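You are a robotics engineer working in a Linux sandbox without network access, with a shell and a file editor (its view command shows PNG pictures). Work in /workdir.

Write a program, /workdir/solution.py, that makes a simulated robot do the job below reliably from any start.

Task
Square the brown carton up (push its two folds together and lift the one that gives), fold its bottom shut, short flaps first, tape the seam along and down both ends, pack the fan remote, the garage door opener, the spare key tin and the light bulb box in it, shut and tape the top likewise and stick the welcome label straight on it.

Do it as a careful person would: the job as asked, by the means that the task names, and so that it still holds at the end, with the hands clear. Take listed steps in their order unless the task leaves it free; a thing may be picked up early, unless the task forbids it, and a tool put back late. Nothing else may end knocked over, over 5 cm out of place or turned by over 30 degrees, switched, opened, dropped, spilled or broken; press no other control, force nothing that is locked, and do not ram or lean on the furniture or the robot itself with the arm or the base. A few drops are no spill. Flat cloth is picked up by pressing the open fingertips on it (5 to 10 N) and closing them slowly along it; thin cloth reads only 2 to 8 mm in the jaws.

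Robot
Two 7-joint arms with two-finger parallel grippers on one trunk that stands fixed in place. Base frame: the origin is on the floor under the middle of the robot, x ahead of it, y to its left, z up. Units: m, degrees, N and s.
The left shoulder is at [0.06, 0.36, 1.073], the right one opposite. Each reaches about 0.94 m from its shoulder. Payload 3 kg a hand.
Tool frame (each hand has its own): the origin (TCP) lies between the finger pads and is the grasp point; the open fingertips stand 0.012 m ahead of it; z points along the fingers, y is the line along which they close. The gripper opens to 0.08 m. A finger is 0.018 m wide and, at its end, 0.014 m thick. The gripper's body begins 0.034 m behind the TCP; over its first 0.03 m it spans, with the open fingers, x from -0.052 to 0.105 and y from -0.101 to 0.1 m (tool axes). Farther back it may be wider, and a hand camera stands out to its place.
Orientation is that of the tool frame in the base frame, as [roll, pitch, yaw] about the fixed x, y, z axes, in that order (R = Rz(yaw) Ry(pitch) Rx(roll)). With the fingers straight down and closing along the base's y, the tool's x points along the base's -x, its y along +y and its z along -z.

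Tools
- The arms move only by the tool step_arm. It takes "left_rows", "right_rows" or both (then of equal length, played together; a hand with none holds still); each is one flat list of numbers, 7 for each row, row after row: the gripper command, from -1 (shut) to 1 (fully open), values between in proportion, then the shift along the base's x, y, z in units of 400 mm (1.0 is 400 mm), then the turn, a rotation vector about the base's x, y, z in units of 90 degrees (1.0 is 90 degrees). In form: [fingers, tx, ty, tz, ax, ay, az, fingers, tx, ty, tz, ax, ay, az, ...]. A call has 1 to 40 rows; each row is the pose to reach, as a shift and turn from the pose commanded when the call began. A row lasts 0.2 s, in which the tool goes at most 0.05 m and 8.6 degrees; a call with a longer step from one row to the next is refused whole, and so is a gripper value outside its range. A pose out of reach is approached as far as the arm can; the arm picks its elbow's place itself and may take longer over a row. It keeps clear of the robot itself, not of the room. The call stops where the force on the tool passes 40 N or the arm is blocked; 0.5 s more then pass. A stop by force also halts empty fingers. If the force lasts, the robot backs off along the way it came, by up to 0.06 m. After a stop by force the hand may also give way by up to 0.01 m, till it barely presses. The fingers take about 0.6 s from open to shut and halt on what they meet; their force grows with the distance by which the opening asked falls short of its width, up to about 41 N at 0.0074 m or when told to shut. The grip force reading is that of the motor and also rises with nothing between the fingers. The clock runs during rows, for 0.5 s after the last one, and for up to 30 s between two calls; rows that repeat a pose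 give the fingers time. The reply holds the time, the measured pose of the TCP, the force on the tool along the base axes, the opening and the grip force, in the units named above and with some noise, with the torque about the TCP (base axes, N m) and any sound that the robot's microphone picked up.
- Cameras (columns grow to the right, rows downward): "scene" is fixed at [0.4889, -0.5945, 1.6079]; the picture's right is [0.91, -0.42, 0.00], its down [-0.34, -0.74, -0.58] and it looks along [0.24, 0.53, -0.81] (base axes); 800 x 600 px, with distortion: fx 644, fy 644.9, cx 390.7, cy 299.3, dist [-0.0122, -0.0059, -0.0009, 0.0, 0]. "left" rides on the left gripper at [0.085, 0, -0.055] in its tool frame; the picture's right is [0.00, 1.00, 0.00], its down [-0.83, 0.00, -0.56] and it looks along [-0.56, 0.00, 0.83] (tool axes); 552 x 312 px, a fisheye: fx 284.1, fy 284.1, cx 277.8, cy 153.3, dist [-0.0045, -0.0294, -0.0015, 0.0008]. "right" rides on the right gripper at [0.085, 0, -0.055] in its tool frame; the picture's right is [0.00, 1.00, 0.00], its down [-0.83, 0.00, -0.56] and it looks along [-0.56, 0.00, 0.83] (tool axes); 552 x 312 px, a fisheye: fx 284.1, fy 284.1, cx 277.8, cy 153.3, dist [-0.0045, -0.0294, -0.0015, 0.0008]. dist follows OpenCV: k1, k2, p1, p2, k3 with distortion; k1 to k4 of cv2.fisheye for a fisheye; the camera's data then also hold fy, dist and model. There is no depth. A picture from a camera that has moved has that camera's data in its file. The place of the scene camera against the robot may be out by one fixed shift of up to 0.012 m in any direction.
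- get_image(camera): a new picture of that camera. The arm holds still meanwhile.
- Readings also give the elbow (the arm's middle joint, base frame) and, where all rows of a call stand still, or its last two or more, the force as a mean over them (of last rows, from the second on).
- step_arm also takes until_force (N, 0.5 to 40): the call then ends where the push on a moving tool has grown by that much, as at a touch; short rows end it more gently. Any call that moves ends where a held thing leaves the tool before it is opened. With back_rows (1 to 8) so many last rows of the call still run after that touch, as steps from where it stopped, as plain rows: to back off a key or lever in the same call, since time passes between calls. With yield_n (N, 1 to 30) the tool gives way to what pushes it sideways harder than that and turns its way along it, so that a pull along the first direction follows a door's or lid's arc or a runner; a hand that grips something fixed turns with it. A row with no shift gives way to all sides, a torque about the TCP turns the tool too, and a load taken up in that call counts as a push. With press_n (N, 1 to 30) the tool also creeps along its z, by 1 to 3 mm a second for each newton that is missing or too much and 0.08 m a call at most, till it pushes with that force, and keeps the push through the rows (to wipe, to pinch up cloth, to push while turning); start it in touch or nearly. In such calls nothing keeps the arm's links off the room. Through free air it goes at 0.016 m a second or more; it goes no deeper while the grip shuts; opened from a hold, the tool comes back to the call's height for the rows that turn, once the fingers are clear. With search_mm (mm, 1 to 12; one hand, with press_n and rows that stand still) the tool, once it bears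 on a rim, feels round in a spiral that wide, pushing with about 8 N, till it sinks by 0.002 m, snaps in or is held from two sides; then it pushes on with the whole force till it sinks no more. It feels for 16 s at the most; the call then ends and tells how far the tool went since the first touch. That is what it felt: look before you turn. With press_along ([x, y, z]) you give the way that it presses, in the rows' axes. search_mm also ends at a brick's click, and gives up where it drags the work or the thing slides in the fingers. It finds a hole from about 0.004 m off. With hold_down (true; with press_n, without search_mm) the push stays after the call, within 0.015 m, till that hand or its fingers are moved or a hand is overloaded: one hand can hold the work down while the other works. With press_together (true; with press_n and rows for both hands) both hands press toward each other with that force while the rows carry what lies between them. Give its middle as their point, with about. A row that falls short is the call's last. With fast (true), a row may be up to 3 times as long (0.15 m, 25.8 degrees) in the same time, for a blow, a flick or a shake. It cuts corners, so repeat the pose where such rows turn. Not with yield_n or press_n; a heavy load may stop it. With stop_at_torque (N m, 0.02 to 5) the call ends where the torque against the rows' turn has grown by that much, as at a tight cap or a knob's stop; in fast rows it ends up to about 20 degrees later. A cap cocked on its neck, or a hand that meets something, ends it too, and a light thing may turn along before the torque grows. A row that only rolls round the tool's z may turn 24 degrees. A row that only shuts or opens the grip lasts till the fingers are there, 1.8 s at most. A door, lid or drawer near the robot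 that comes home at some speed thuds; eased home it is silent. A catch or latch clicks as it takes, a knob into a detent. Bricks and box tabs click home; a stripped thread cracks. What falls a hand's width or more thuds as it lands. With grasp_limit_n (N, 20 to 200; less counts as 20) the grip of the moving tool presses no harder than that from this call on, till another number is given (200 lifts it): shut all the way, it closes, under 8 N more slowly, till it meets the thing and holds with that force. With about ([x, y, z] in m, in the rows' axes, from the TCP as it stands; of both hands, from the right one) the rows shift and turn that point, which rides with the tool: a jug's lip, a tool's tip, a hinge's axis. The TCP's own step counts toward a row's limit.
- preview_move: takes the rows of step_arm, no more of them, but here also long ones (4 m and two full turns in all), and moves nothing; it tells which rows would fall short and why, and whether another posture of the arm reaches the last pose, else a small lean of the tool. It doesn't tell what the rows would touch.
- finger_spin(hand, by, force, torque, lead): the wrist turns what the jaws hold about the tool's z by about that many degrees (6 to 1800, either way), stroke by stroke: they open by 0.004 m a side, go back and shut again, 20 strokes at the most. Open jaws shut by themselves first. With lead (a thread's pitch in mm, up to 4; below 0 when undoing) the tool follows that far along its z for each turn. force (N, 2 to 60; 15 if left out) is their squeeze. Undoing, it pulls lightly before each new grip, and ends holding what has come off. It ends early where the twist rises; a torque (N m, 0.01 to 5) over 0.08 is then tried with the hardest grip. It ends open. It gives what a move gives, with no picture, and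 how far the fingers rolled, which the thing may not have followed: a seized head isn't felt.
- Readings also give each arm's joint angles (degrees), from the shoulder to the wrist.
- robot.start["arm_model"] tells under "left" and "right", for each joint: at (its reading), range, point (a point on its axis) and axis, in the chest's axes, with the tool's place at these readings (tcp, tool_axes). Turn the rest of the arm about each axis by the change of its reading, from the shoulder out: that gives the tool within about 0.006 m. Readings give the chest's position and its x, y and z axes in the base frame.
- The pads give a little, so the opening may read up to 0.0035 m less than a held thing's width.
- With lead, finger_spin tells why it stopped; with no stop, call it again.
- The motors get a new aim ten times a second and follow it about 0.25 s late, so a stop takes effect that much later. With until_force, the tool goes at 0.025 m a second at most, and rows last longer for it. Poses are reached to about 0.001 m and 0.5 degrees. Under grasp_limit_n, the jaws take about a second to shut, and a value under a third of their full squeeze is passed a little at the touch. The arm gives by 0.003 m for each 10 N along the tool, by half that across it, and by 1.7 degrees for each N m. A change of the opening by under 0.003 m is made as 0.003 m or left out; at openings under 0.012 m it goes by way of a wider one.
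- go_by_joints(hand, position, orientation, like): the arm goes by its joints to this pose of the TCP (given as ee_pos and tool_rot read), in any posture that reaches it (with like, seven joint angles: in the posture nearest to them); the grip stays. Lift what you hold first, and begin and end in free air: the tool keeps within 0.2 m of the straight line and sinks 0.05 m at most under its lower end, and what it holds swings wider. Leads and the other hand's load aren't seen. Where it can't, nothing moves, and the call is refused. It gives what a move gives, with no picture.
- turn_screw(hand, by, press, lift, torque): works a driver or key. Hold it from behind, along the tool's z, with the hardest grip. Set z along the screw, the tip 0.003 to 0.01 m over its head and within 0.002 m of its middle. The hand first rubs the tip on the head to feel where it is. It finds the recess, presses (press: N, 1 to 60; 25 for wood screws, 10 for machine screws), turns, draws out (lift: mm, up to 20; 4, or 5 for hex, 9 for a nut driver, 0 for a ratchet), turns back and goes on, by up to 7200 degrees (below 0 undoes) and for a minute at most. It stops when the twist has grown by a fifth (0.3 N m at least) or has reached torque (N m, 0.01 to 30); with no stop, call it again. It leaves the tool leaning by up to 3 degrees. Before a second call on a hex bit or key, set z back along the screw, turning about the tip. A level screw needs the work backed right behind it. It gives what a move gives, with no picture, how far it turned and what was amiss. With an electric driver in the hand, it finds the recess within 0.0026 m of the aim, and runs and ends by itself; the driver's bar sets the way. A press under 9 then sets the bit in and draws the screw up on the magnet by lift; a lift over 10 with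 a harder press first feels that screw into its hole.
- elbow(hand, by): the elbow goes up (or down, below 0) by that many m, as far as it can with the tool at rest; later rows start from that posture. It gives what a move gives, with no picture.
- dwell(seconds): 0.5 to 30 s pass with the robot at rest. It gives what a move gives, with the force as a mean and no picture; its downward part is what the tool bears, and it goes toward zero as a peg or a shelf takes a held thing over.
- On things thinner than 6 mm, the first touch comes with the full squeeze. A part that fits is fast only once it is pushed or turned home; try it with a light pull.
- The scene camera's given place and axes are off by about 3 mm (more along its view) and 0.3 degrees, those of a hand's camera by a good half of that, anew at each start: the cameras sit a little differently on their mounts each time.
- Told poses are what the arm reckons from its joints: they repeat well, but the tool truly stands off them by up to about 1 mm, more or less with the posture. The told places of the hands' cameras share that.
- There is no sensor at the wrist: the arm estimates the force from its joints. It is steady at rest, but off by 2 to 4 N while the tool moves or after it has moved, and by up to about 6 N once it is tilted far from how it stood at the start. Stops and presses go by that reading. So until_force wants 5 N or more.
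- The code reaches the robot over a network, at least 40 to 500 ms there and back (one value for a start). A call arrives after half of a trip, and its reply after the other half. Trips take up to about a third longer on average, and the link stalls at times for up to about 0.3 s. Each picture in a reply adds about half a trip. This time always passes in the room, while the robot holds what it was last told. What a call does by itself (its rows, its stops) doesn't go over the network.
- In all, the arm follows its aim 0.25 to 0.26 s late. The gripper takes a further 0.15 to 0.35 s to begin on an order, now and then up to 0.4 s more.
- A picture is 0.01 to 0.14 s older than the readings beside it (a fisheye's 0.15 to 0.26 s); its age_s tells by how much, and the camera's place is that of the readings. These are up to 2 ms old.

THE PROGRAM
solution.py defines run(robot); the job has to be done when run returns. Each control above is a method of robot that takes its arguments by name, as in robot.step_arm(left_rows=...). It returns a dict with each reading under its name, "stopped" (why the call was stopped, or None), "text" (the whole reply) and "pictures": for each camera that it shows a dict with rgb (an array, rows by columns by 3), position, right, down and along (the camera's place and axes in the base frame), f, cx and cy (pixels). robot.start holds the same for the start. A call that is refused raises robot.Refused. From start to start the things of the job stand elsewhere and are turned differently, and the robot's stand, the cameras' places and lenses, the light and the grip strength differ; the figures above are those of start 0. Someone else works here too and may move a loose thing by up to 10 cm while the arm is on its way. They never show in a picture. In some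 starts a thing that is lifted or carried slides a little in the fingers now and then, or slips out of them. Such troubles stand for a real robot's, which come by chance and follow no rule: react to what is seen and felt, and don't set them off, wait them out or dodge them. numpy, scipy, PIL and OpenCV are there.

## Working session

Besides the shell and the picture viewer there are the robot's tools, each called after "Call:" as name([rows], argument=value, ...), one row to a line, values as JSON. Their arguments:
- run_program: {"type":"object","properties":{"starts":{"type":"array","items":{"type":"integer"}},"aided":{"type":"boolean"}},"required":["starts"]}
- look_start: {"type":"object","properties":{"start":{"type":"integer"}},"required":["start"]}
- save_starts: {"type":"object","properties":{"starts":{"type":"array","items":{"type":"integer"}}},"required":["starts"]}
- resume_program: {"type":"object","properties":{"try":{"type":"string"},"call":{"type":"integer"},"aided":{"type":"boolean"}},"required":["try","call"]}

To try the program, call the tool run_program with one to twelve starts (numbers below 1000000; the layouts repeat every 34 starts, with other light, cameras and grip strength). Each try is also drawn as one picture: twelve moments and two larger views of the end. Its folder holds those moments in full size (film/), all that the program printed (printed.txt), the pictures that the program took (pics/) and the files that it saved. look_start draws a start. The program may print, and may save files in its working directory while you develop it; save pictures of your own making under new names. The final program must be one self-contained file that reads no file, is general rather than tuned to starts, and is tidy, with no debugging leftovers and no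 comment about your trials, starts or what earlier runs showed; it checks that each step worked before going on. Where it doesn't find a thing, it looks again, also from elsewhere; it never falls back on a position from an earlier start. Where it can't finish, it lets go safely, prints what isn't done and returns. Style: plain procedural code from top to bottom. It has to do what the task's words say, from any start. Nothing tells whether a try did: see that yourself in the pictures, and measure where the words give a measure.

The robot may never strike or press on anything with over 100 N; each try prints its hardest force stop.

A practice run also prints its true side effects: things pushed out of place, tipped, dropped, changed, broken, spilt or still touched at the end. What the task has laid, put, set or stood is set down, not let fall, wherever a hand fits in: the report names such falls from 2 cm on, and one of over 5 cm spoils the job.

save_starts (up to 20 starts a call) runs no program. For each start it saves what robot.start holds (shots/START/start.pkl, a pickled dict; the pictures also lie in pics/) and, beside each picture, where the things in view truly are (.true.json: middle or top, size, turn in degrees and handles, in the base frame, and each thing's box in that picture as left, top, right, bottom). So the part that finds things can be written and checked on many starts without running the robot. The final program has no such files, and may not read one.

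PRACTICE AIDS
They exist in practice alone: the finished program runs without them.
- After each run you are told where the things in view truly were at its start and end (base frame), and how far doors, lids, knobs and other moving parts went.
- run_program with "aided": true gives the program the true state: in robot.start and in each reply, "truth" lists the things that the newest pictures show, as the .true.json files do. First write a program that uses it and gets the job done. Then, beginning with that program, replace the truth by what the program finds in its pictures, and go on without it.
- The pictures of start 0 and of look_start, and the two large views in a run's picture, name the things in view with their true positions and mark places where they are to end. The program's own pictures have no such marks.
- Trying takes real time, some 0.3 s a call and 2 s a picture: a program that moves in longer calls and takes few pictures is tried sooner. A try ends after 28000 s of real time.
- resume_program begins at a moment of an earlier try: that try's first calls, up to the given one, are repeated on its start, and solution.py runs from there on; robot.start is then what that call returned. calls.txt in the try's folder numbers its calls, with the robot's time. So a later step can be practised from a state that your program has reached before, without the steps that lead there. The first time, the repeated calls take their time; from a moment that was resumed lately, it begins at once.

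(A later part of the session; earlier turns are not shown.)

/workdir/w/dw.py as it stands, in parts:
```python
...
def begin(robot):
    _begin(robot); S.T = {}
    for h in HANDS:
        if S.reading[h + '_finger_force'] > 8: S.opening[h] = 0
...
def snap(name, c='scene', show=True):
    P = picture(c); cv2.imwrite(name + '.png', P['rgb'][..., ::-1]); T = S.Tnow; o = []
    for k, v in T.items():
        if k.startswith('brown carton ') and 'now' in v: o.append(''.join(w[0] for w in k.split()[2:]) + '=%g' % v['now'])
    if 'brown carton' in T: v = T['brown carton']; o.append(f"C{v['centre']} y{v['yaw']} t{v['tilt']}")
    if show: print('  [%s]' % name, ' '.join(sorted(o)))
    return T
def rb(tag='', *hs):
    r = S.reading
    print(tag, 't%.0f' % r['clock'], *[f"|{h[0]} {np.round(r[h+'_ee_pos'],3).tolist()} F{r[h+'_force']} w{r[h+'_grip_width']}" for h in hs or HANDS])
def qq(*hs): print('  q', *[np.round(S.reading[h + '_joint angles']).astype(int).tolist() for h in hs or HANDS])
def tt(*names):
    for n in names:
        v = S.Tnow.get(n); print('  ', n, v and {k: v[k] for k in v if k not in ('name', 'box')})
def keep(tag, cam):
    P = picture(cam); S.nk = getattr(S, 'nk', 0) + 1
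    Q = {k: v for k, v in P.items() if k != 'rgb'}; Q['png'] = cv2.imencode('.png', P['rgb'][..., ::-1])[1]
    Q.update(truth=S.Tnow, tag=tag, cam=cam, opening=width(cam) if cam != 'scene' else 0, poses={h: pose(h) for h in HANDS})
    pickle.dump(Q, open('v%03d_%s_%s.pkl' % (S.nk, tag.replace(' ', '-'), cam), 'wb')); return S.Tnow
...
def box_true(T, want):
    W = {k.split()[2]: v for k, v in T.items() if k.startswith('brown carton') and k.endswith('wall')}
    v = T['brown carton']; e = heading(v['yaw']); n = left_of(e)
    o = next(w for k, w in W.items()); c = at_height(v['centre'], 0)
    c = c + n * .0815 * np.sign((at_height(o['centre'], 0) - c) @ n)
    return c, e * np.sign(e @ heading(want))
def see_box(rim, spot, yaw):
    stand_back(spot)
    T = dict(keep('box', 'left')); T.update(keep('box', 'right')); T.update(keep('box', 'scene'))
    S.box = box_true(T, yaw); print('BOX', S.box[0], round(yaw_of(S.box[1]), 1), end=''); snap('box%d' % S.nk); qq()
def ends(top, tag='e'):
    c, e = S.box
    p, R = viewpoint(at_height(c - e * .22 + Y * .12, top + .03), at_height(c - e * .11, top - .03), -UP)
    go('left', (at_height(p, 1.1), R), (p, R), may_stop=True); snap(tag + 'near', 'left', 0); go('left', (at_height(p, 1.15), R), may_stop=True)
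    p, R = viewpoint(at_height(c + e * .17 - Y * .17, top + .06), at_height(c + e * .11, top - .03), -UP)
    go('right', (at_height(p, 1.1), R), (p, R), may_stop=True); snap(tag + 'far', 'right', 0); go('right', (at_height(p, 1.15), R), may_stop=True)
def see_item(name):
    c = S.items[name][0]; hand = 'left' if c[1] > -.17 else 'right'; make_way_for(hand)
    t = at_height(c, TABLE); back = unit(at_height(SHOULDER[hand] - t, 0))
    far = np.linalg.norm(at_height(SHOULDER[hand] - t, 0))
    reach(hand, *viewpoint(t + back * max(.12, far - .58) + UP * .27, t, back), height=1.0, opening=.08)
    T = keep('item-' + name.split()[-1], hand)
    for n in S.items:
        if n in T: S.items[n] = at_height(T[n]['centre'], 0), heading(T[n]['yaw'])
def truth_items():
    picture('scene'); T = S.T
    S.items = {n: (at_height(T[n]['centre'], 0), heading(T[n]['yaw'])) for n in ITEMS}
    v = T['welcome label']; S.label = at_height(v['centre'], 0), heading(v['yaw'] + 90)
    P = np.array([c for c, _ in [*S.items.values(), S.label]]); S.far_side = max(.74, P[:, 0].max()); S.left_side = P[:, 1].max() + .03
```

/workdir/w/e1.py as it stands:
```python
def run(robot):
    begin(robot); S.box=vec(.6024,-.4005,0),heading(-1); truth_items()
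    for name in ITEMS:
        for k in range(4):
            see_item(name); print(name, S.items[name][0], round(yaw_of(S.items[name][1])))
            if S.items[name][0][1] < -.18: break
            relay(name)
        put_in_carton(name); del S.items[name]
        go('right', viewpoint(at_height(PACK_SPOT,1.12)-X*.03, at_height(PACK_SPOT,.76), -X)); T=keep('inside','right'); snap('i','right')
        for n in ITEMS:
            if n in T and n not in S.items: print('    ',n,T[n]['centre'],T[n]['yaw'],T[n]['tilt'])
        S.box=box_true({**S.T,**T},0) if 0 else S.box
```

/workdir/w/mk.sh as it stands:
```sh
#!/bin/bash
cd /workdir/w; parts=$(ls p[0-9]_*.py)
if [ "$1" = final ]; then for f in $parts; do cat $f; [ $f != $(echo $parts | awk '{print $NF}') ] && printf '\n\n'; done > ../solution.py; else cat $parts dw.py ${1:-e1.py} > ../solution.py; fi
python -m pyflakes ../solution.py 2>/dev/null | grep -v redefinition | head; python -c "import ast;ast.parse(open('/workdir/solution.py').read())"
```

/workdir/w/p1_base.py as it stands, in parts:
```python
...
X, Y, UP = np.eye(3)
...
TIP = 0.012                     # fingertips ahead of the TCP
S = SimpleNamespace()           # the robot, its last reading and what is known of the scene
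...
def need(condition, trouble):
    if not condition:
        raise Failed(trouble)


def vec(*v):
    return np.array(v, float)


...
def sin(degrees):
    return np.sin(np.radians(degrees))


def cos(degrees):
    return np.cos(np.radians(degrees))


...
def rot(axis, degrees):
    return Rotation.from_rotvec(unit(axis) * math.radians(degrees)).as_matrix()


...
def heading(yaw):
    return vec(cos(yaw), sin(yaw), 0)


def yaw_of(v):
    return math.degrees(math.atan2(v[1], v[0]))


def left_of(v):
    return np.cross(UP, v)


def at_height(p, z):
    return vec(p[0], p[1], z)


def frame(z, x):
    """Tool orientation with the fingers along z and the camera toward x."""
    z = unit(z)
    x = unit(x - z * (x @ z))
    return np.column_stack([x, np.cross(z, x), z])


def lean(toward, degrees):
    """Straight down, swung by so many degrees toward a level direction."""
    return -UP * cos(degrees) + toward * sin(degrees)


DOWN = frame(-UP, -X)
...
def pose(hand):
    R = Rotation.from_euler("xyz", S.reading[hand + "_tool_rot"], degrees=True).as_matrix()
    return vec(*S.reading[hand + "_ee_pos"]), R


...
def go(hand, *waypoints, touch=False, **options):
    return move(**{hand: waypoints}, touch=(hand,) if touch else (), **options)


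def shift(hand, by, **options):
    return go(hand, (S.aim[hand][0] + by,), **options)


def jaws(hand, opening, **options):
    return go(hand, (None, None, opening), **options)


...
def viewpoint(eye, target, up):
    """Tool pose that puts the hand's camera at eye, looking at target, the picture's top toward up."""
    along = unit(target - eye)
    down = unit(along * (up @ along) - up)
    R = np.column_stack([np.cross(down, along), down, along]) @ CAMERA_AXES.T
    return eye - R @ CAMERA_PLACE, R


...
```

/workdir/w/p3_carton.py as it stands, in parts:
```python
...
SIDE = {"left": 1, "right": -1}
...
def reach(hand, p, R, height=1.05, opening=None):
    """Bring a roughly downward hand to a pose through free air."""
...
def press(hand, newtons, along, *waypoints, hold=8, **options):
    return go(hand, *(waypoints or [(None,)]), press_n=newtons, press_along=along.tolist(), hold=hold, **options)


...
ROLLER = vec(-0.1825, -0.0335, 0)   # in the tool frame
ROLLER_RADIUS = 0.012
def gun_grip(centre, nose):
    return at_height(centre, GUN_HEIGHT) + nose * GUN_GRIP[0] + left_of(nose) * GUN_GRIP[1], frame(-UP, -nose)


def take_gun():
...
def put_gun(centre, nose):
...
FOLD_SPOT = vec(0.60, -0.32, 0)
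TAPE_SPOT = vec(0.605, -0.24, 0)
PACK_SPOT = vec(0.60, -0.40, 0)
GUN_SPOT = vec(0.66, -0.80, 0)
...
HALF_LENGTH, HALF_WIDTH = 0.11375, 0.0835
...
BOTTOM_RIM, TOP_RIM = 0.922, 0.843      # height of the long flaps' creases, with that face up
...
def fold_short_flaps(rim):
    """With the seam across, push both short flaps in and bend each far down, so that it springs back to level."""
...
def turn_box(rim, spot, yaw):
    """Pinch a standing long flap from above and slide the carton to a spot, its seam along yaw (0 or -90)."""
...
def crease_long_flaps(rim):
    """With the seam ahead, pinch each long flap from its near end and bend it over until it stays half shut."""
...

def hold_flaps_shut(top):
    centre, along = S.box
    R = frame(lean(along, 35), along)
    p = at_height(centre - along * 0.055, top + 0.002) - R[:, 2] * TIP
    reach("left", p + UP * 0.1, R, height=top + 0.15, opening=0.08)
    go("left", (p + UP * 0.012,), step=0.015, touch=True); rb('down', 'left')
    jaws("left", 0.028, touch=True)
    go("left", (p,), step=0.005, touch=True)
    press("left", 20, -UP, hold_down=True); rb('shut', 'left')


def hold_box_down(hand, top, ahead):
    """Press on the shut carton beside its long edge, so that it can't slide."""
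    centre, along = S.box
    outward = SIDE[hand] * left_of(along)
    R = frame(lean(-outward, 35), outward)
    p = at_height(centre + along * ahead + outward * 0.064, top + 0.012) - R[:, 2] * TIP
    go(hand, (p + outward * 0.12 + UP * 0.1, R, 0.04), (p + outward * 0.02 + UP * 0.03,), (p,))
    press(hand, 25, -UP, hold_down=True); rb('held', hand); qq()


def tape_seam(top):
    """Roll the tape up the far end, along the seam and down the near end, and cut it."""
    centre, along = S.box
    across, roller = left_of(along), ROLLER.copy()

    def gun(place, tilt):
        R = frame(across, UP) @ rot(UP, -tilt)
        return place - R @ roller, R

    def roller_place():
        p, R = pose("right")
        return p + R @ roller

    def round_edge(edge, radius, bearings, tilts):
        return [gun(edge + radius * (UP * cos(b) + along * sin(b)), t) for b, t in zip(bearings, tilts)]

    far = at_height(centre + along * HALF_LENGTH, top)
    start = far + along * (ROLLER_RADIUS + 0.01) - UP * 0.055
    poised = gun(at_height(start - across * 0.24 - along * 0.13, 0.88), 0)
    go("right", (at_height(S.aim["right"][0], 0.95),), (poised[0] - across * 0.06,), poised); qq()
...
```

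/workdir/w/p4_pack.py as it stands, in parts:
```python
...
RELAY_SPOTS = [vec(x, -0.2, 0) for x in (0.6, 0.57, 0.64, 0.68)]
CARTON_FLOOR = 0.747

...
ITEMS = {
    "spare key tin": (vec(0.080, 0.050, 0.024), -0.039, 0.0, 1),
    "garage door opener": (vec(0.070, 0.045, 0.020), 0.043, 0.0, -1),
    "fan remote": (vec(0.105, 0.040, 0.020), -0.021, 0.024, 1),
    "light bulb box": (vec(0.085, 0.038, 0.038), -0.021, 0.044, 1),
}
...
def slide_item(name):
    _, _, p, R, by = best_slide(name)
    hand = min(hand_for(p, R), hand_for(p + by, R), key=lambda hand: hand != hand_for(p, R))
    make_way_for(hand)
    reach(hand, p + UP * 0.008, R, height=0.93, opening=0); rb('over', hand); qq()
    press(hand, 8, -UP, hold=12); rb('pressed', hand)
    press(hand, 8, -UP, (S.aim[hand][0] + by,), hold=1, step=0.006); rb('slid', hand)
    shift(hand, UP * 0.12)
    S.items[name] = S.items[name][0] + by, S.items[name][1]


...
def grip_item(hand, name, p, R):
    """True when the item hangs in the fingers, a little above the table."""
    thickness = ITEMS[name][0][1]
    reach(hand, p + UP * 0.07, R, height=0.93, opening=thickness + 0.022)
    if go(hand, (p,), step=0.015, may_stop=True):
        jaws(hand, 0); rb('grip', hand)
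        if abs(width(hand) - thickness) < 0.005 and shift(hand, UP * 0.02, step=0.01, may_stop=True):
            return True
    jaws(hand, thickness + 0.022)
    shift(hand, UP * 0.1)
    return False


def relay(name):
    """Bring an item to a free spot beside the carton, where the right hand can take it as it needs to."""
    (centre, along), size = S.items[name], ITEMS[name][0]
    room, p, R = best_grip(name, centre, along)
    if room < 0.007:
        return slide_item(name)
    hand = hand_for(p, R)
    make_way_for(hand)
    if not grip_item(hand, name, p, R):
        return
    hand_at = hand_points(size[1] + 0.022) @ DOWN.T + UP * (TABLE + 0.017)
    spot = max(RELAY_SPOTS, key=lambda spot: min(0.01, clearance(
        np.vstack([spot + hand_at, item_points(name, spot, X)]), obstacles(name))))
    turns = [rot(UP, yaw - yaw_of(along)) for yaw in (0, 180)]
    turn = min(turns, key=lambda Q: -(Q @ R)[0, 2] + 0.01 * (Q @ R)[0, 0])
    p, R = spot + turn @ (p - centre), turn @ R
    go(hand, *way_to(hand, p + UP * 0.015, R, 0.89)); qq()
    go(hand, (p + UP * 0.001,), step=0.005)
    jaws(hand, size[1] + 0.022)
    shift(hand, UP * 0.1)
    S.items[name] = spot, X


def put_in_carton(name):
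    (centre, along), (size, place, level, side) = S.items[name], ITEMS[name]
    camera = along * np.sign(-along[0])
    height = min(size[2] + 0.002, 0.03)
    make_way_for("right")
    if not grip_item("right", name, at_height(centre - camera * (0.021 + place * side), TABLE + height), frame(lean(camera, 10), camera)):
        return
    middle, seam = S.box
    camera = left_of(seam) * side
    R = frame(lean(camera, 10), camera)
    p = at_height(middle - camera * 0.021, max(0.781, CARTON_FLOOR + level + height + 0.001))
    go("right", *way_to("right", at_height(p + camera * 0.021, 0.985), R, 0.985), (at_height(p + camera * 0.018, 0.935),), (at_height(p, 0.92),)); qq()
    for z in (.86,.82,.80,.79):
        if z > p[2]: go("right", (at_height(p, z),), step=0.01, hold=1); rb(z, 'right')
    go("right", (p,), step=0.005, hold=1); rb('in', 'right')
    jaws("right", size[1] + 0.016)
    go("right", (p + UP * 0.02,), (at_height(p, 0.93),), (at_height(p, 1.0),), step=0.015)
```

```bash
cd /workdir/w; python - <<'E'
import re
s=open('p3_carton.py').read()
a=s.index('def hold_flaps_shut'); 
s=s[:a]+'''def hold_flaps_shut(top):
    """Press both long flaps down with a finger each, and twist them against each other till the carton is square."""
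    centre, along = S.box
    twist = np.clip(7 * S.skew, -20, 20)

    def fingers(turn, z):
        ahead = rot(UP, turn) @ along
        R = frame(lean(ahead, 35), ahead)
        return at_height(centre - along * 0.055, z) - R[:, 2] * TIP, R

    reach("left", *fingers(-twist / 2, top + 0.1), height=top + 0.15, opening=0.08)
    go("left", fingers(-twist / 2, top + 0.014), step=0.015, touch=True)
    jaws("left", 0.028, touch=True)
    go("left", fingers(-twist / 2, top + 0.002), step=0.005, touch=True)
    press("left", 20, -UP)
    z = S.aim["left"][0][2] - TIP * cos(35)
    press("left", 20, -UP, fingers(twist / 2, z), turn=2, hold_down=True); rb('shut', 'left')


def hold_box_down(hand, top, ahead):
    """Press on the shut carton beside its long edge, so that it can't slide."""
    centre, along = S.box
    outward = SIDE[hand] * left_of(along)
    R = frame(lean(-outward, 35), outward)
    p = at_height(centre + along * ahead + outward * 0.064, top + 0.012) - R[:, 2] * TIP
    go(hand, (p + outward * 0.12 + UP * 0.1, R, 0.04), (p + outward * 0.02 + UP * 0.03,), (p,))
    press(hand, 25, -UP, hold_down=True); rb('held', hand); qq()


def tape_seam(top):
    """Roll the tape up the far end, along the seam and down the near end, and cut it."""
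    centre, along = S.box
    across, roller = left_of(along), ROLLER.copy()

    def gun(place, tilt):
        R = frame(across, UP) @ rot(UP, -tilt)
        return place - R @ roller, R

    def feel(face, outward):
        """Press the roller on a face and tell how far out it stands from where it was thought to be."""
        press("right", 8, -outward, hold=16, touch=True)
        p, R = pose("right")
        off = (p + R @ roller - face) @ outward - ROLLER_RADIUS; rb('feel %.4f' % off)
        need(abs(off) < 0.012, "the tape gun's roller doesn't meet the carton")
        return off

    def round_edge(edge, radius, bearings, tilts):
        return [gun(edge + radius * (UP * cos(b) + along * sin(b)), t) for b, t in zip(bearings, tilts)]

    def run_along(*waypoints, step=0.005, **options):
        go("right", *waypoints, step=step, turn=4, touch=True, **options); rb('run', 'right')

    far = at_height(centre + along * HALF_LENGTH, top)
    start = far + along * (ROLLER_RADIUS + 0.008) - UP * 0.055
    poised = gun(at_height(start - across * 0.24 - along * 0.13, 0.88), 0)
    go("right", (at_height(S.aim["right"][0], 0.95),), (poised[0] - across * 0.06,), poised); qq()
    hold_flaps_shut(top)
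    go("right", gun(start - across * 0.15 + UP * 0.02, 0), gun(start - across * 0.05, 0), gun(start, 0)); qq(); snap('wall')
    far = far + along * feel(far, along)
    run_along(gun(far + along * 0.005 - UP * 0.055, 0), gun(far + along * 0.005 - UP * 0.02, 0))
    run_along(*round_edge(far, 0.007, range(90, -1, -18), [0] * 6), gun(far - along * 0.012 + UP * 0.008, 0))
    roller[0] -= feel(far, UP)
    run_along(gun(far - along * 0.05 + UP * 0.009, 0), step=0.008); snap('t5', 'left')
    shift("left", UP * 0.07)
    shift("left", across * 0.15)
    hold_box_down("left", top, -0.03)
    near = far - along * 2 * HALF_LENGTH
    run_along(gun(far - along * 0.14 + UP * 0.008, 20), gun(near + along * 0.008 + UP * 0.008, 45), step=0.008); qq(); snap('near', 'left')
    run_along(*round_edge(near - UP * 0.006, 0.0155, range(-10, -91, -20), range(47, 60, 3)),
              gun(near - along * 0.0155 - UP * 0.014, 60), hold=1); qq()
    near = near - along * feel(near, -along)
    end = near - along * 0.0075 - UP * 0.058
    run_along(gun(end + UP * 0.044, 60), gun(end, 60), step=0.004, hold=2); qq()
    S.heard = ""
    for tilt in (48, 40, 35, 30, 25):
        if "snap" not in S.heard:
            run_along(gun(end - along * 0.001, tilt), hold=1)
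    shift("right", -along * 0.035, step=0.005)
    shift("left", UP * 0.06)
    go("right", gun(end - along * 0.04 - across * 0.15 + UP * 0.05, 30), poised, (poised[0] - across * 0.06, DOWN)); qq()


def return_gun(centre, nose):
    p, R = gun_grip(centre, nose)
    go("right", (at_height(p, 0.95), R)); qq()
    put_gun(centre, nose)
'''
s=s.replace("; rb('down', 'left')","")
open('p3_carton.py','w').write(s)
s=open('p4_pack.py').read()
s=s.replace("CARTON_FLOOR = 0.747","CARTON_FLOOR = 0.745\nHAND_OFFSET = 0.016             # of the TCP from the carton's middle, when the hand is inside it")
s=s.replace("0.024), -0.039,","0.024), -0.041,").replace("0.020), 0.043,","0.020), 0.046,").replace("-0.021, 0.024","-0.016, 0.024").replace("-0.021, 0.044","-0.016, 0.044")
s=s.replace("camera * (0.021 + place * side)","camera * (HAND_OFFSET + place * side)").replace("middle - camera * 0.021","middle - camera * HAND_OFFSET")
s=s.replace("""    for z in (.86,.82,.80,.79):
        if z > p[2]: go("right", (at_height(p, z),), step=0.01, hold=1); rb(z, 'right')
""","""    go("right", (p + UP * 0.015,), step=0.012, hold=1); rb('low', 'right')
""")
s=s.replace("; rb('over', hand); qq()","").replace("; rb('pressed', hand)","").replace("; rb('slid', hand)","").replace("; rb('grip', hand)","").replace("0.89)); qq()","0.89))").replace("0.92),)); qq()","0.92),))")
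open('p4_pack.py','w').write(s)
open('p5_label.py','w').write('''# ---------------------------------------------------------------- label

LABEL_HEIGHT = 0.815
LABEL_LENGTH = 0.114
LABEL_PLACE = 0.04              # of its middle from the seam


def take_label():
    """Pinch the end of the label that juts out of the feeder and peel it off."""
    centre, away = S.label
    edge = at_height(centre - away * LABEL_LENGTH / 2, LABEL_HEIGHT)
    R = frame(lean(away, 55), left_of(away))

    def at(inward, up):
        return edge + away * inward + UP * up, R

    reach("left", *at(-0.06, 0.08), height=1.0, opening=0.03); qq()
    go("left", at(-0.03, 0.01), at(0.008, 0), at(0.0134, 0.017), step=0.008); rb('in', 'left'); qq()
    jaws("left", 0); rb('shut', 'left')
    go("left", at(0.009, 0.029), at(0, 0.048), at(-0.03, 0.078), at(-0.05, 0.13), step=0.006)


def stick_label(top):
    """Lay the label on the left flap, far end first, and rub it down."""
    centre, along = S.box
    across = left_of(along)
    end = at_height(centre + across * LABEL_PLACE + along * LABEL_LENGTH / 2, top)

    def laying(slopes, up=0.0):
        """The label with its far end on the carton, its thirds rising at these slopes."""
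        p = end + UP * up + sum(n * (UP * sin(a) - along * cos(a)) for n, a in zip((0.038, 0.038, 0.03), slopes))
        return p, frame(lean(along, 90 - slopes[2]), across)

    hold_box_down("right", top, 0.06)
    p, R = laying((55, 47, 32), 0.04)
    go("left", (at_height(S.aim["left"][0], p[2] + 0.02),), (p + UP * 0.02, R), (p, R)); qq(); snap('l0', 'right'); tt('welcome label')
    go("left", laying((55, 47, 32), -0.002), step=0.006, hold=1)
    go("left", laying((30, 35, 40)), laying((10, 25, 50)), laying((0, 8, 60)), step=0.006, hold=1); rb('laid'); qq(); snap('l1', 'right'); tt('welcome label')
    jaws("left", 0.016, hold=3)
    shift("left", -S.aim["left"][1][:, 2] * 0.08, step=0.006); snap('l2', 'right'); tt('welcome label')
    R = frame(lean(along, 20), across)
    for inward in (0.019, 0.057, 0.095):
        p = end - along * inward - R[:, 2] * TIP
        go("left", (p + UP * 0.04, R, 0), (p + UP * 0.007,), step=0.02)
        press("left", 10, -UP); rb('rub', 'left')
        shift("left", UP * 0.04)
    snap('l3', 'right'); tt('welcome label')
    shift("right", UP * 0.08)
''')
s=open('dw.py').read()
s=s.replace("S.box = box_true(T, yaw); print(","S.box = box_true(T, yaw); S.skew = skew_true(T, S.box[1]); print('skew', S.skew, end=' '); print(")
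s+='''def skew_true(T, e):
    for k, v in T.items():
        if k.startswith('brown carton') and k.endswith('wall') and 'now' in v: return 90 - v['now'] if k.split()[2] != 'back' else v['now'] - 90
    return 0
def see_label():
    c, d = S.label; t = at_height(c - d * .02, .815)
    reach('left', *viewpoint(t - d * .13 + UP * .23, t, -d), height=1.0, opening=.08)
    v = keep('label', 'left')['welcome label']; S.label = at_height(v['centre'], 0), heading(v['yaw'] + 90)
'''
open('dw.py','w').write(s)
open('e1.py','w').write('''def run(robot):
    begin(robot); S.box=vec(.6024,-.4005,0),heading(-1); truth_items()
    for name in ITEMS:
        for k in range(4):
            see_item(name); print(name, S.items[name][0], round(yaw_of(S.items[name][1])))
            if S.items[name][0][1] < -.18: break
            relay(name)
        put_in_carton(name); del S.items[name]
        go('right', viewpoint(at_height(PACK_SPOT,1.12)-X*.03, at_height(PACK_SPOT,.76), -X)); T=keep('inside','right'); T={**keep('inside','scene'),**T}
        for n in ITEMS:
            if n in T and n not in S.items: print('    ',n,T[n]['centre'],T[n]['yaw'],T[n]['tilt'])
        S.box=box_true(T,0); print('   box',S.box[0],round(yaw_of(S.box[1]),1))
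    turn_box(TOP_RIM, FOLD_SPOT, -90); see_box(TOP_RIM, FOLD_SPOT, -90)
    fold_short_flaps(TOP_RIM); see_box(TOP_RIM, FOLD_SPOT, -90)
    turn_box(TOP_RIM, TAPE_SPOT, 0); see_box(TOP_RIM, TAPE_SPOT, 0)
    crease_long_flaps(TOP_RIM); see_box(TOP_RIM, TAPE_SPOT, 0)
''')
E
./mk.sh
```

```text
(no output)
```

Call:
resume_program(try="057_start2", call=168, aided=true)

```text
start 2: the program ran to its end; ended at 749 s after 171 calls; force stops 0; side effects: none; picture: runs/061_start2/film.png
truly, at the start (base frame, m): brown carton middle [0.665, -0.216, 0.742], turned -78.0 degrees; fan remote middle [0.522, -0.069, 0.75], turned -178.0 degrees; brown carton inside top [0.621, -0.225, 0.823], turned -78.0 degrees; garage door opener middle [0.482, 0.134, 0.75], turned -131.0 degrees; spare key tin middle [0.53, 0.03, 0.752], turned 79.0 degrees; light bulb box middle [0.679, 0.117, 0.759], turned 123.0 degrees; welcome label middle [0.673, -0.016, 0.815], turned -89.0 degrees; brown carton back bottom flap middle [0.607, -0.391, 0.751], turned to 0.0 degrees (shut 90.0, open 0.0); brown carton front bottom flap middle [0.575, -0.235, 0.742], turned to 0.0 degrees (shut 90.0, open 0.0); brown carton left bottom flap middle [0.573, -0.204, 0.748], turned to 0.0 degrees (shut 90.0, open 0.0); brown carton right bottom flap middle [0.617, -0.42, 0.745], turned to -0.0 degrees (shut 90.0, open 0.0); brown carton back wall middle [0.697, -0.373, 0.751], turned to 178.0 degrees (shut 90.0, open 0.0); brown carton left wall middle [0.659, -0.187, 0.748], turned to 2.0 degrees (shut 90.0, open 0.0); label feeder middle [0.699, -0.016, 0.777], turned -89.0 degrees; brown carton right wall middle [0.703, -0.403, 0.745], turned to 2.0 degrees (shut 90.0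, open 0.0)
truly, at the end (base frame, m): brown carton middle [0.603, -0.322, 0.792], turned 180.0 degrees; garage door opener middle [0.604, -0.195, 0.754], turned -90.0 degrees; light bulb box middle [0.604, -0.255, 0.806], turned 90.0 degrees; welcome label middle [0.673, -0.016, 0.815], turned -89.0 degrees; brown carton back top flap middle [0.598, -0.184, 0.875], turned to 39.6 degrees (shut 90.0, open 0.0); brown carton front top flap middle [0.603, -0.296, 0.874], turned to 39.7 degrees (shut 90.0, open 0.0); brown carton right top flap middle [0.529, -0.238, 0.839], turned to 90.5 degrees (shut 90.0, open 0.0); brown carton back wall middle [0.598, -0.158, 0.793], turned to 92.3 degrees (shut 90.0, open 0.0)
truly, parts that move: brown carton back bottom flap turns from 90 (shut) to 0 (open) degrees: 0 at the start, 0 to 90.2 on the way, 89.9 at the end; brown carton front bottom flap turns from 90 (shut) to 0 (open) degrees: 0 at the start, 0 to 90.2 on the way, 90 at the end; brown carton left bottom flap turns from 90 (shut) to 0 (open) degrees: 0 at the start, 0 to 89.9 on the way, 89.7 at the end; brown carton right bottom flap turns from 90 (shut) to 0 (open) degrees: -0 at the start, -0 to 89.9 on the way, 89.7 at the end; brown carton back wall turns from 90 (shut) to 0 (open) degrees: 178 at the start, 92.3 to 178 on the way, 92.3 at the end; brown carton left wall turns from 90 (shut) to 0 (open) degrees: 2 at the start, 2 to 87.7 on the way, 87.7 at the end; brown carton right wall turns from 90 (shut) to 0 (open) degrees: 2 at the start, 2 to 87.7 on the way, 87.7 at the end; brown carton back top flap turns from 90 (shut) to 0 (open) degrees: 0.3 at the start, -2.9 to 69.9 on the way, 39.6 at the end
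spare key tin [0.53 0.03 0.  ] 79
spare key tin [0.572 0.101 0.   ] 79
spare key tin [ 0.6 -0.2  0. ] -180
low t441 |r [0.603, -0.417, 0.797] F[0.2, 2.9, 1.1] w0.0497
in t443 |r [0.602, -0.416, 0.781] F[1.9, 2.3, 0.4] w0.0497
     spare key tin [0.602, -0.44, 0.756] 90.0 0
   box [ 0.6074 -0.4015  0.    ] -1.0
garage door opener [0.482 0.134 0.   ] -131
garage door opener [ 0.6   -0.199  0.   ] 180
low t496 |r [0.608, -0.385, 0.796] F[0.9, 2.9, -3.2] w0.0444
in t497 |r [0.608, -0.385, 0.781] F[0.5, 2.2, 0.6] w0.0444
     spare key tin [0.603, -0.44, 0.756] 90.0 0
     garage door opener [0.608, -0.357, 0.754] -91.0 0
   box [ 0.6084 -0.4015  0.    ] -1.0
fan remote [ 0.522 -0.069  0.   ] -178
fan remote [ 0.599 -0.199  0.   ] 180
low t550 |r [0.608, -0.418, 0.806] F[2.4, 2.8, 0.1] w0.0393
in t551 |r [0.608, -0.417, 0.792] F[1.9, 3.1, 0.1] w0.0393
     spare key tin [0.603, -0.442, 0.756] 89.0 0
     garage door opener [0.61, -0.359, 0.754] -91.0 0
     fan remote [0.608, -0.418, 0.778] 89.0 0
   box [ 0.6074 -0.4035  0.    ] -1.0
light bulb box [0.679 0.117 0.   ] 123
light bulb box [ 0.601 -0.199  0.   ] -180
low t602 |r [0.606, -0.42, 0.835] F[1.8, 4.4, -0.5] w0.0368
in t604 |r [0.608, -0.42, 0.82] F[1.7, 2.1, 0.0] w0.0368
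     spare key tin [0.603, -0.442, 0.756] 89.0 0
     garage door opener [0.609, -0.359, 0.754] -91.0 0
     fan remote [0.608, -0.418, 0.778] 89.0 0
     light bulb box [0.608, -0.419, 0.807] 89.0 0
   box [ 0.6074 -0.4035  0.    ] -1.0
skew 2.299999999999997 BOX [ 0.5995 -0.3196  0.    ] -89.0  [box20] C[0.518, -0.321, 0.792] y91.0 t90 btf=-1.3 ftf=0.1 ltf=0 lw=87.7 rtf=1.2 rw=87.7
  q [44, -2, 4, 109, 4, 57, -12] [-19, -22, -11, 125, 13, 76, -90]
skew 2.299999999999997 BOX [ 0.5995 -0.3226  0.    ] -89.0  [box23] C[0.518, -0.324, 0.792] y91.0 t90 btf=-1.3 ftf=0.1 ltf=91.2 lw=87.7 rtf=90.6 rw=87.7
  q [44, -3, 3, 109, 4, 57, -12] [-21, -22, -10, 125, 14, 77, -91]
skew 2.299999999999997 BOX [ 0.605  -0.2415  0.    ] 0.0  [box26] C[0.605, -0.323, 0.792] y-180.0 t90 btf=-1.3 bw=92.3 ftf=-0.3 rtf=90.5
  q [42, -12, 0, 118, 6, 57, -20] [-5, -29, -14, 131, 10, 73, -79]
skew 2.299999999999997 BOX [ 0.603  -0.2405  0.    ] -0.0  [box29] C[0.603, -0.322, 0.792] y180.0 t90 btf=39.6 bw=92.3 ftf=39.7 rtf=90.5
  q [46, -12, -4, 119, 5, 56, -20] [-5, -29, -14, 131, 10, 73, -79]
```

```bash
cd /workdir/w; python - <<'E'
s=open('dw.py').read()
s=s.replace("S.box = box_true(T, yaw); S.skew = skew_true(T, S.box[1]);","S.box = box_true(T, yaw); S.skew = skew_true(T, S.box[1]);")
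s=s.replace("""    return c, e * np.sign(e @ heading(want))
""","""    e = e * np.sign(e @ heading(want))
    c = c + e * .0815 * sin(skew_true(T, e)) * np.sign((c - at_height(v['centre'], 0)) @ left_of(e))
    return c, e
""")
s=s.replace("return 90 - v['now'] if k.split()[2] != 'back' else v['now'] - 90","return round((90 - v['now'] if k.split()[2] != 'back' else v['now'] - 90) * (1 if v['centre'][2] > .83 else -1), 1)")
open('dw.py','w').write(s)
open('e1.py','w').write('''def run(robot):
    begin(robot); S.label=vec(.673,-.016,0),heading(1); S.gun=GUN_SPOT,X
    see_box(TOP_RIM, TAPE_SPOT, 0)
    take_gun(); tape_seam(TOP_RIM+.002); return_gun(GUN_SPOT,X)
    see_box(TOP_RIM, TAPE_SPOT, 0); ends(TOP_RIM)
    see_box(TOP_RIM, TAPE_SPOT, 0); see_label(); take_label(); stick_label(TOP_RIM+.002); see_box(TOP_RIM, TAPE_SPOT, 0)
''')
E
./mk.sh; tail -1 ../runs/061_start2/calls.txt
```

```text
339 748.4 s get_image
```

Call:
resume_program(try="061_start2", call=339, aided=true)

```text
start 2: the program ran to its end; ended at 940 s after 92 calls; force stops 0; side effects: none; picture: runs/062_start2/film.png
truly, at the start (base frame, m): brown carton middle [0.665, -0.216, 0.742], turned -78.0 degrees; fan remote middle [0.522, -0.069, 0.75], turned -178.0 degrees; brown carton inside top [0.621, -0.225, 0.823], turned -78.0 degrees; garage door opener middle [0.482, 0.134, 0.75], turned -131.0 degrees; spare key tin middle [0.53, 0.03, 0.752], turned 79.0 degrees; light bulb box middle [0.679, 0.117, 0.759], turned 123.0 degrees; welcome label middle [0.673, -0.016, 0.815], turned -89.0 degrees; brown carton back bottom flap middle [0.607, -0.391, 0.751], turned to 0.0 degrees (shut 90.0, open 0.0); brown carton front bottom flap middle [0.575, -0.235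, 0.742], turned to 0.0 degrees (shut 90.0, open 0.0); brown carton left bottom flap middle [0.573, -0.204, 0.748], turned to 0.0 degrees (shut 90.0, open 0.0); brown carton right bottom flap middle [0.617, -0.42, 0.745], turned to -0.0 degrees (shut 90.0, open 0.0); brown carton back wall middle [0.697, -0.373, 0.751], turned to 178.0 degrees (shut 90.0, open 0.0); brown carton left wall middle [0.659, -0.187, 0.748], turned to 2.0 degrees (shut 90.0, open 0.0); label feeder middle [0.699, -0.016, 0.777], turned -89.0 degrees; brown carton right wall middle [0.703, -0.403, 0.745], turned to 2.0 degrees (shut 90.0, open 0.0)
truly, at the end (base frame, m): brown carton middle [0.608, -0.322, 0.792], turned -180.0 degrees; welcome label middle [0.604, -0.201, 0.845], turned -90.0 degrees; brown carton back top flap middle [0.601, -0.199, 0.843], turned to 90.2 degrees (shut 90.0, open 0.0); brown carton front top flap middle [0.607, -0.281, 0.843], turned to 90.3 degrees (shut 90.0, open 0.0); brown carton right top flap middle [0.533, -0.239, 0.839], turned to 90.6 degrees (shut 90.0, open 0.0); brown carton back wall middle [0.6, -0.158, 0.792], turned to 92.3 degrees (shut 90.0, open 0.0)
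truly, parts that move: brown carton back bottom flap turns from 90 (shut) to 0 (open) degrees: 0 at the start, 0 to 90.2 on the way, 90 at the end; brown carton front bottom flap turns from 90 (shut) to 0 (open) degrees: 0 at the start, 0 to 90.2 on the way, 90 at the end; brown carton left bottom flap turns from 90 (shut) to 0 (open) degrees: 0 at the start, 0 to 89.9 on the way, 89.8 at the end; brown carton right bottom flap turns from 90 (shut) to 0 (open) degrees: -0 at the start, -0 to 89.9 on the way, 89.7 at the end; brown carton back wall turns from 90 (shut) to 0 (open) degrees: 178 at the start, 92.2 to 178 on the way, 92.3 at the end; brown carton left wall turns from 90 (shut) to 0 (open) degrees: 2 at the start, 2 to 87.8 on the way, 87.7 at the end; brown carton right wall turns from 90 (shut) to 0 (open) degrees: 2 at the start, 2 to 87.8 on the way, 87.7 at the end; brown carton back top flap turns from 90 (shut) to 0 (open) degrees: 0.3 at the start, -3 to 90.3 on the way, 90.2 at the end
1] w0.0235
  q [22, 39, 26, 100, 29, 24, -75] [1, 11, -20, 107, 4, 63, -20]
  q [22, 39, 26, 100, 29, 24, -75] [-21, 41, -24, 80, 18, 63, -48]
skew -2.2 BOX [ 0.6039 -0.2395  0.    ] 0.0  [box7] C[0.607, -0.321, 0.792] y-180.0 t90 btf=90.3 bw=92.2 ftf=90.3 rtf=90.6
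  q [20, -12, 20, 119, 12, 57, -24] [-4, -29, -15, 131, 10, 73, -78]
skew -2.2 BOX [ 0.6039 -0.2395  0.    ] 0.0  [box10] C[0.607, -0.321, 0.792] y-180.0 t90 btf=90.3 bw=92.2 ftf=90.3 rtf=90.6
  q [20, -12, 19, 119, 12, 57, -24] [-3, -29, -15, 131, 10, 73, -78]
  q [34, 22, 8, 123, -108, 38, 48] [-3, -29, -15, 131, 10, 73, -78]
in t890 |l [0.63, -0.016, 0.832] F[1.4, 0.2, -0.5] w0.0297
  q [31, 37, 6, 108, -114, 35, 48] [-3, -29, -15, 131, 10, 73, -78]
shut t891 |l [0.63, -0.016, 0.833] F[3.5, 0.3, 2.2] w0.0005
held t903 |r [0.665, -0.311, 0.859] F[-6.5, 4.3, 24.4] w0.04
  q [32, 17, 9, 123, -101, 36, 38] [7, 31, -11, 110, 53, 55, -130]
  q [42, 38, 13, 92, -89, 48, 25] [7, 31, -11, 110, 53, 55, -130]
  [l0] C[0.607, -0.322, 0.792] y-180.0 t90 btf=90.3 bw=92.3 fbf=90 ftf=90.3 ltf=90.5 lw=87.7 rtf=90.6 rw=87.7
   welcome label {'centre': [0.623, -0.201, 0.925], 'size': [0.076, 0.114, 0.0], 'yaw': -90.0, 'tilt': 45, 'foot_top_z': [0.888, 0.963]}
laid t911 |l [0.571, -0.2, 0.876] F[3.1, 1.0, 0.2] w0.0005 |r [0.665, -0.311, 0.859] F[-6.0, 4.5, 24.5] w0.04
  q [31, 47, 24, 86, -62, 45, 0] [7, 31, -11, 110, 53, 55, -130]
  [l1] C[0.608, -0.322, 0.792] y-180.0 t90 btf=90.2 bw=92.3 fbf=90 ftf=90.3 ltf=90.5 lw=87.7 rtf=90.6 rw=87.7
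   welcome label {'centre': [0.614, -0.201, 0.864], 'size': [0.076, 0.114, 0.0], 'yaw': -90.0, 'tilt': 7, 'foot_top_z': [0.844, 0.883]}
  [l2] C[0.608, -0.322, 0.792] y-180.0 t90 btf=90.2 bw=92.3 fbf=90 ftf=90.3 ltf=90.5 lw=87.7 rtf=90.6 rw=87.7
   welcome label {'centre': [0.605, -0.201, 0.845], 'size': [0.076, 0.114, 0.0], 'yaw': -90.0, 'tilt': 0, 'foot_top_z': [0.845, 0.846]}
rub t922 |l [0.637, -0.199, 0.862] F[-0.7, 3.6, 9.6] w0.0
rub t928 |l [0.6, -0.199, 0.862] F[-2.6, 4.4, 9.6] w0.0
rub t932 |l [0.562, -0.2, 0.862] F[-0.5, 2.3, 10.9] w0.0
  [l3] C[0.608, -0.322, 0.792] y-180.0 t90 btf=90.2 bw=92.3 fbf=90 ftf=90.3 ltf=90.5 lw=87.7 rtf=90.6 rw=87.7
   welcome label {'centre': [0.605, -0.201, 0.845], 'size': [0.076, 0.114, 0.0], 'yaw': -90.0, 'tilt': 0, 'foot_top_z': [0.844, 0.846]}
skew -2.3 BOX [ 0.6047 -0.2405  0.    ] 0.0  [box14] C[0.608, -0.322, 0.792] y-180.0 t90 btf=90.2 bw=92.3 ftf=90.3 rtf=90.6
  q [7, -14, 32, 118, 15, 58, -26] [-2, -29, -16, 131, 10, 73, -78]
```

```bash
cd /workdir; head -36 runs/062_start2/printed.txt | cut -c1-170; cat w/pv.py; cd runs/062_start2; python /workdir/w/pv.py 3 552 enear.png efar.png v013_box_right.pkl l0.png l3.png box14.png
```

```text
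skew -2.3 BOX [ 0.6017 -0.2395  0.    ] 0.0  [box3] C[0.605, -0.321, 0.792] y-180.0 t90 btf=40.1 bw=92.3 ftf=40.3 rtf=90.7
  q [45, -12, -4, 119, 5, 56, -20] [-5, -29, -14, 131, 10, 74, -79]
  q [45, -12, -4, 119, 5, 57, -19] [-21, 36, -14, 91, 75, 120, 47]
shut t785 |l [0.539, -0.242, 0.86] F[-0.8, -0.4, 18.9] w0.0283
  q [52, 46, 2, 87, -55, 32, -91] [-4, 51, -5, 79, 88, 98, 50]
  [wall] C[0.606, -0.322, 0.792] y-180.0 t90 btf=90.3 bw=92.3 fbf=90 ftf=90.3 ltf=90.5 lw=87.7 rtf=90.6 rw=87.7
feel 0.0004 t792 |l [0.539, -0.242, 0.86] F[-1.0, 0.3, 20.6] w0.0283 |r [0.758, -0.238, 0.973] F[4.6, 2.7, -0.8] w0.0219
run t794 |r [0.754, -0.239, 1.007] F[4.6, 0.8, -2.6] w0.0223
run t798 |r [0.736, -0.24, 1.037] F[3.4, 1.2, 5.8] w0.0219
feel -0.0027 t802 |l [0.539, -0.242, 0.86] F[-0.3, 0.0, 20.3] w0.0283 |r [0.736, -0.24, 1.037] F[1.1, 2.1, 4.8] w0.0219
run t804 |r [0.7, -0.239, 1.037] F[2.8, 1.2, 11.6] w0.0219
  [t5] C[0.606, -0.322, 0.792] y-180.0 t90 bbf=90 btf=90.3 bw=92.3 fbf=90 ftf=90.3 lbf=89.8 ltf=90.5 lw=87.7 rtf=90.6 rw=87.7
held t814 |l [0.572, -0.168, 0.86] F[-6.5, 6.9, 24.8] w0.04
  q [22, 44, 26, 99, 30, 20, -79] [-5, 33, -4, 99, 86, 98, 48]
run t822 |r [0.392, -0.239, 1.003] F[1.0, 2.4, 3.9] w0.0223
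  q [22, 44, 26, 99, 30, 20, -79] [-9, -3, -8, 157, 75, 97, -21]
  [near] C[0.606, -0.322, 0.792] y-180.0 t90 bbf=90.1 btf=90.3 bw=92.3 fbf=90.1 ftf=90.3 lw=87.7 rw=87.7
run t827 |r [0.334, -0.239, 0.949] F[0.8, 1.6, -2.0] w0.0219
  q [22, 44, 26, 99, 30, 20, -79] [-10, 2, -9, 164, 72, 95, -46]
feel -0.0058 t831 |l [0.573, -0.168, 0.861] F[-3.3, 3.9, 23.9] w0.04 |r [0.346, -0.24, 0.948] F[-5.2, 2.1, -0.9] w0.0228
run t835 |r [0.349, -0.239, 0.907] F[-4.4, 3.1, -0.5] w0.0232
  q [22, 44, 26, 99, 30, 20, -79] [-9, 14, -8, 158, 74, 94, -52]
run t838 |r [0.377, -0.239, 0.933] F[-1.9, 4.7, -1.6] w0.0232
run t840 |r [0.395, -0.239, 0.947] F[-9.2, 2.3, 2.1] w0.0235
  q [22, 39, 26, 100, 29, 24, -75] [1, 11, -20, 107, 4, 63, -20]
  q [22, 39, 26, 100, 29, 24, -75] [-21, 41, -24, 80, 18, 63, -48]
skew -2.2 BOX [ 0.6039 -0.2395  0.    ] 0.0  [box7] C[0.607, -0.321, 0.792] y-180.0 t90 btf=90.3 bw=92.2 ftf=90.3 rtf=90.6
  q [20, -12, 20, 119, 12, 57, -24] [-4, -29, -15, 131, 10, 73, -78]
skew -2.2 BOX [ 0.6039 -0.2395  0.    ] 0.0  [box10] C[0.607, -0.321, 0.792] y-180.0 t90 btf=90.3 bw=92.2 ftf=90.3 rtf=90.6
  q [20, -12, 19, 119, 12, 57, -24] [-3, -29, -15, 131, 10, 73, -78]
  q [34, 22, 8, 123, -108, 38, 48] [-3, -29, -15, 131, 10, 73, -78]
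in t890 |l [0.63, -0.016, 0.832] F[1.4, 0.2, -0.5] w0.0297
  q [31, 37, 6, 108, -114, 35, 48] [-3, -29, -15, 131, 10, 73, -78]
shut t891 |l [0.63, -0.016, 0.833] F[3.5, 0.3, 2.2] w0.0005
held t903 |r [0.665, -0.311, 0.859] F[-6.5, 4.3, 24.4] w0.04
  q [32, 17, 9, 123, -101, 36, 38] [7, 31, -11, 110, 53, 55, -130]
import sys,glob,pickle,cv2,numpy as np
def load(f):
    Q=pickle.load(open(f,'rb')); Q['rgb']=cv2.imdecode(Q['png'],1)[...,::-1].copy(); return Q
def sheet(ims,cols,w,out='/workdir/w/t.png'):
    ims=[cv2.resize(i,(w,int(i.shape[0]*w/i.shape[1])),interpolation=cv2.INTER_AREA if i.shape[1]>w else cv2.INTER_LINEAR) for i in ims]
    rows=[]
    for k in range(0,len(ims),cols):
        r=ims[k:k+cols]; h=max(i.shape[0] for i in r)
        r=[np.pad(i,((0,h-i.shape[0]),(0,0),(0,0))) for i in r]; r+=[np.zeros((h,w,3),np.uint8)]*(cols-len(r)); rows.append(np.hstack(r))
    cv2.imwrite(out,np.vstack(rows))
if __name__=='__main__':
    cols,w=int(sys.argv[1]),int(sys.argv[2]); ims=[]
    for f in sys.argv[3:]:
        i=load(f)['rgb'][...,::-1].copy() if f.endswith('pkl') else cv2.imread(f)
        cv2.putText(i,f.split('/')[-1][:-4],(4,16),0,.55,(0,255,255),2); ims.append(i)
    sheet(ims,cols,w)
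```

View /workdir/w/t.png

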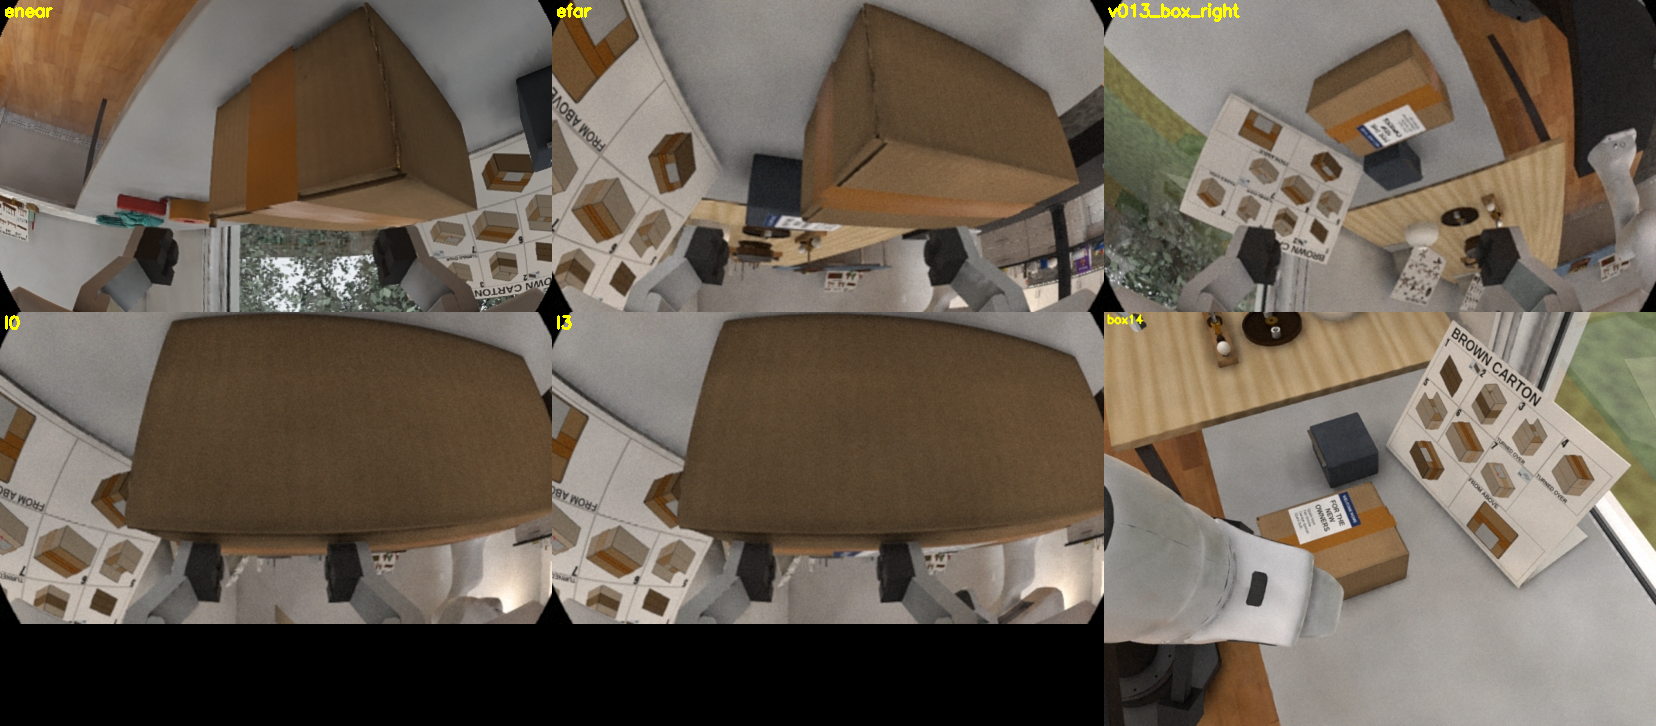

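```bash
cd /workdir; python - <<'E'
import cv2,numpy as np
a=cv2.imread('runs/062_start2/efar.png')[0:130,0:130]
b=cv2.imread('runs/062_start2/box14.png')[0:480,480:800]
c=cv2.imread('runs/062_start2/enear.png')[110:312,400:552]
a=cv2.resize(a,None,fx=5,fy=5,interpolation=cv2.INTER_CUBIC); b=cv2.resize(b,None,fx=650/480,fy=650/480,interpolation=cv2.INTER_CUBIC); c=cv2.resize(c,(489,650),interpolation=cv2.INTER_CUBIC)
cv2.imwrite('w/t.png',np.hstack([a,b[:650],c]))
E
```

```text
(no output)
```

View /workdir/w/t.png

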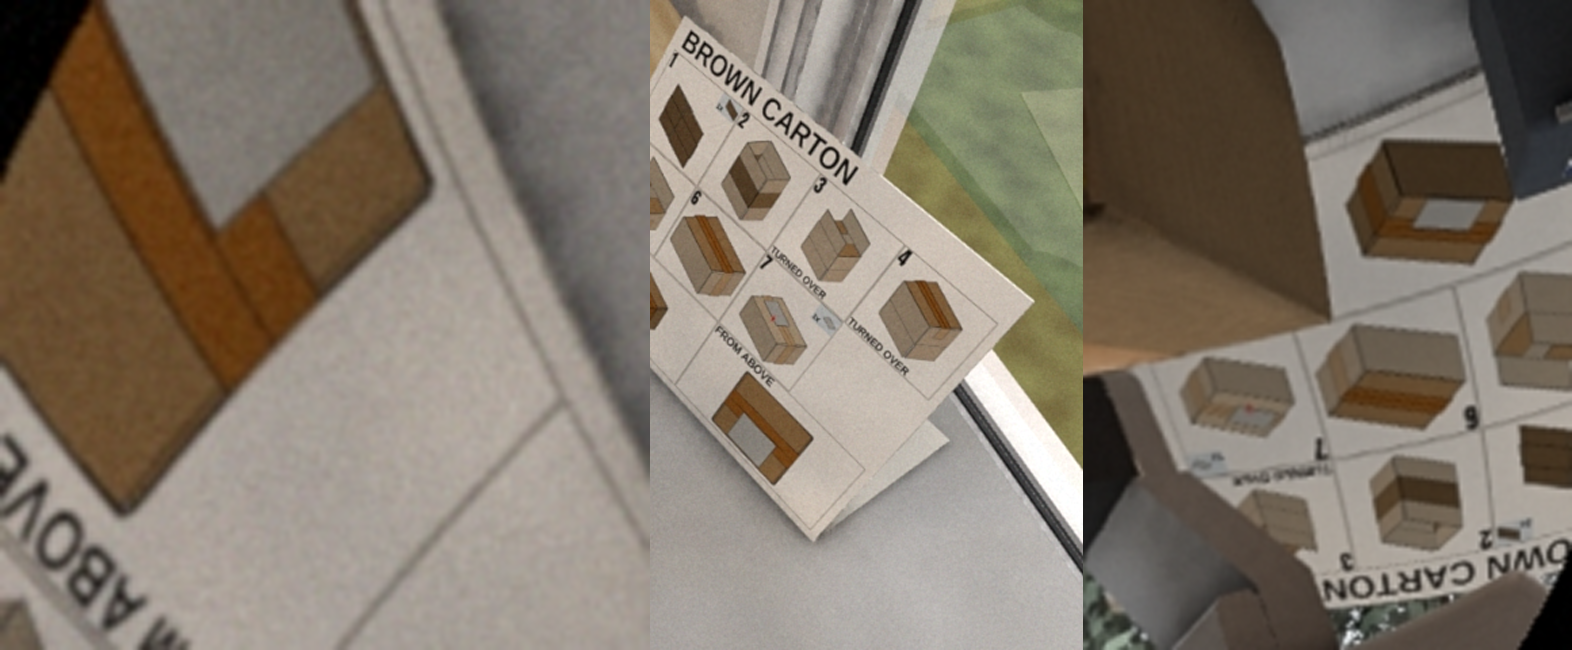

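```bash
cd /workdir; python - <<'E'
import cv2
a=cv2.imread('runs/062_start2/film.png'); print(a.shape); h=a.shape[0]
cv2.imwrite('w/t.png',a[int(h*.58):])
E
```

```text
(1000, 1280, 3)
```

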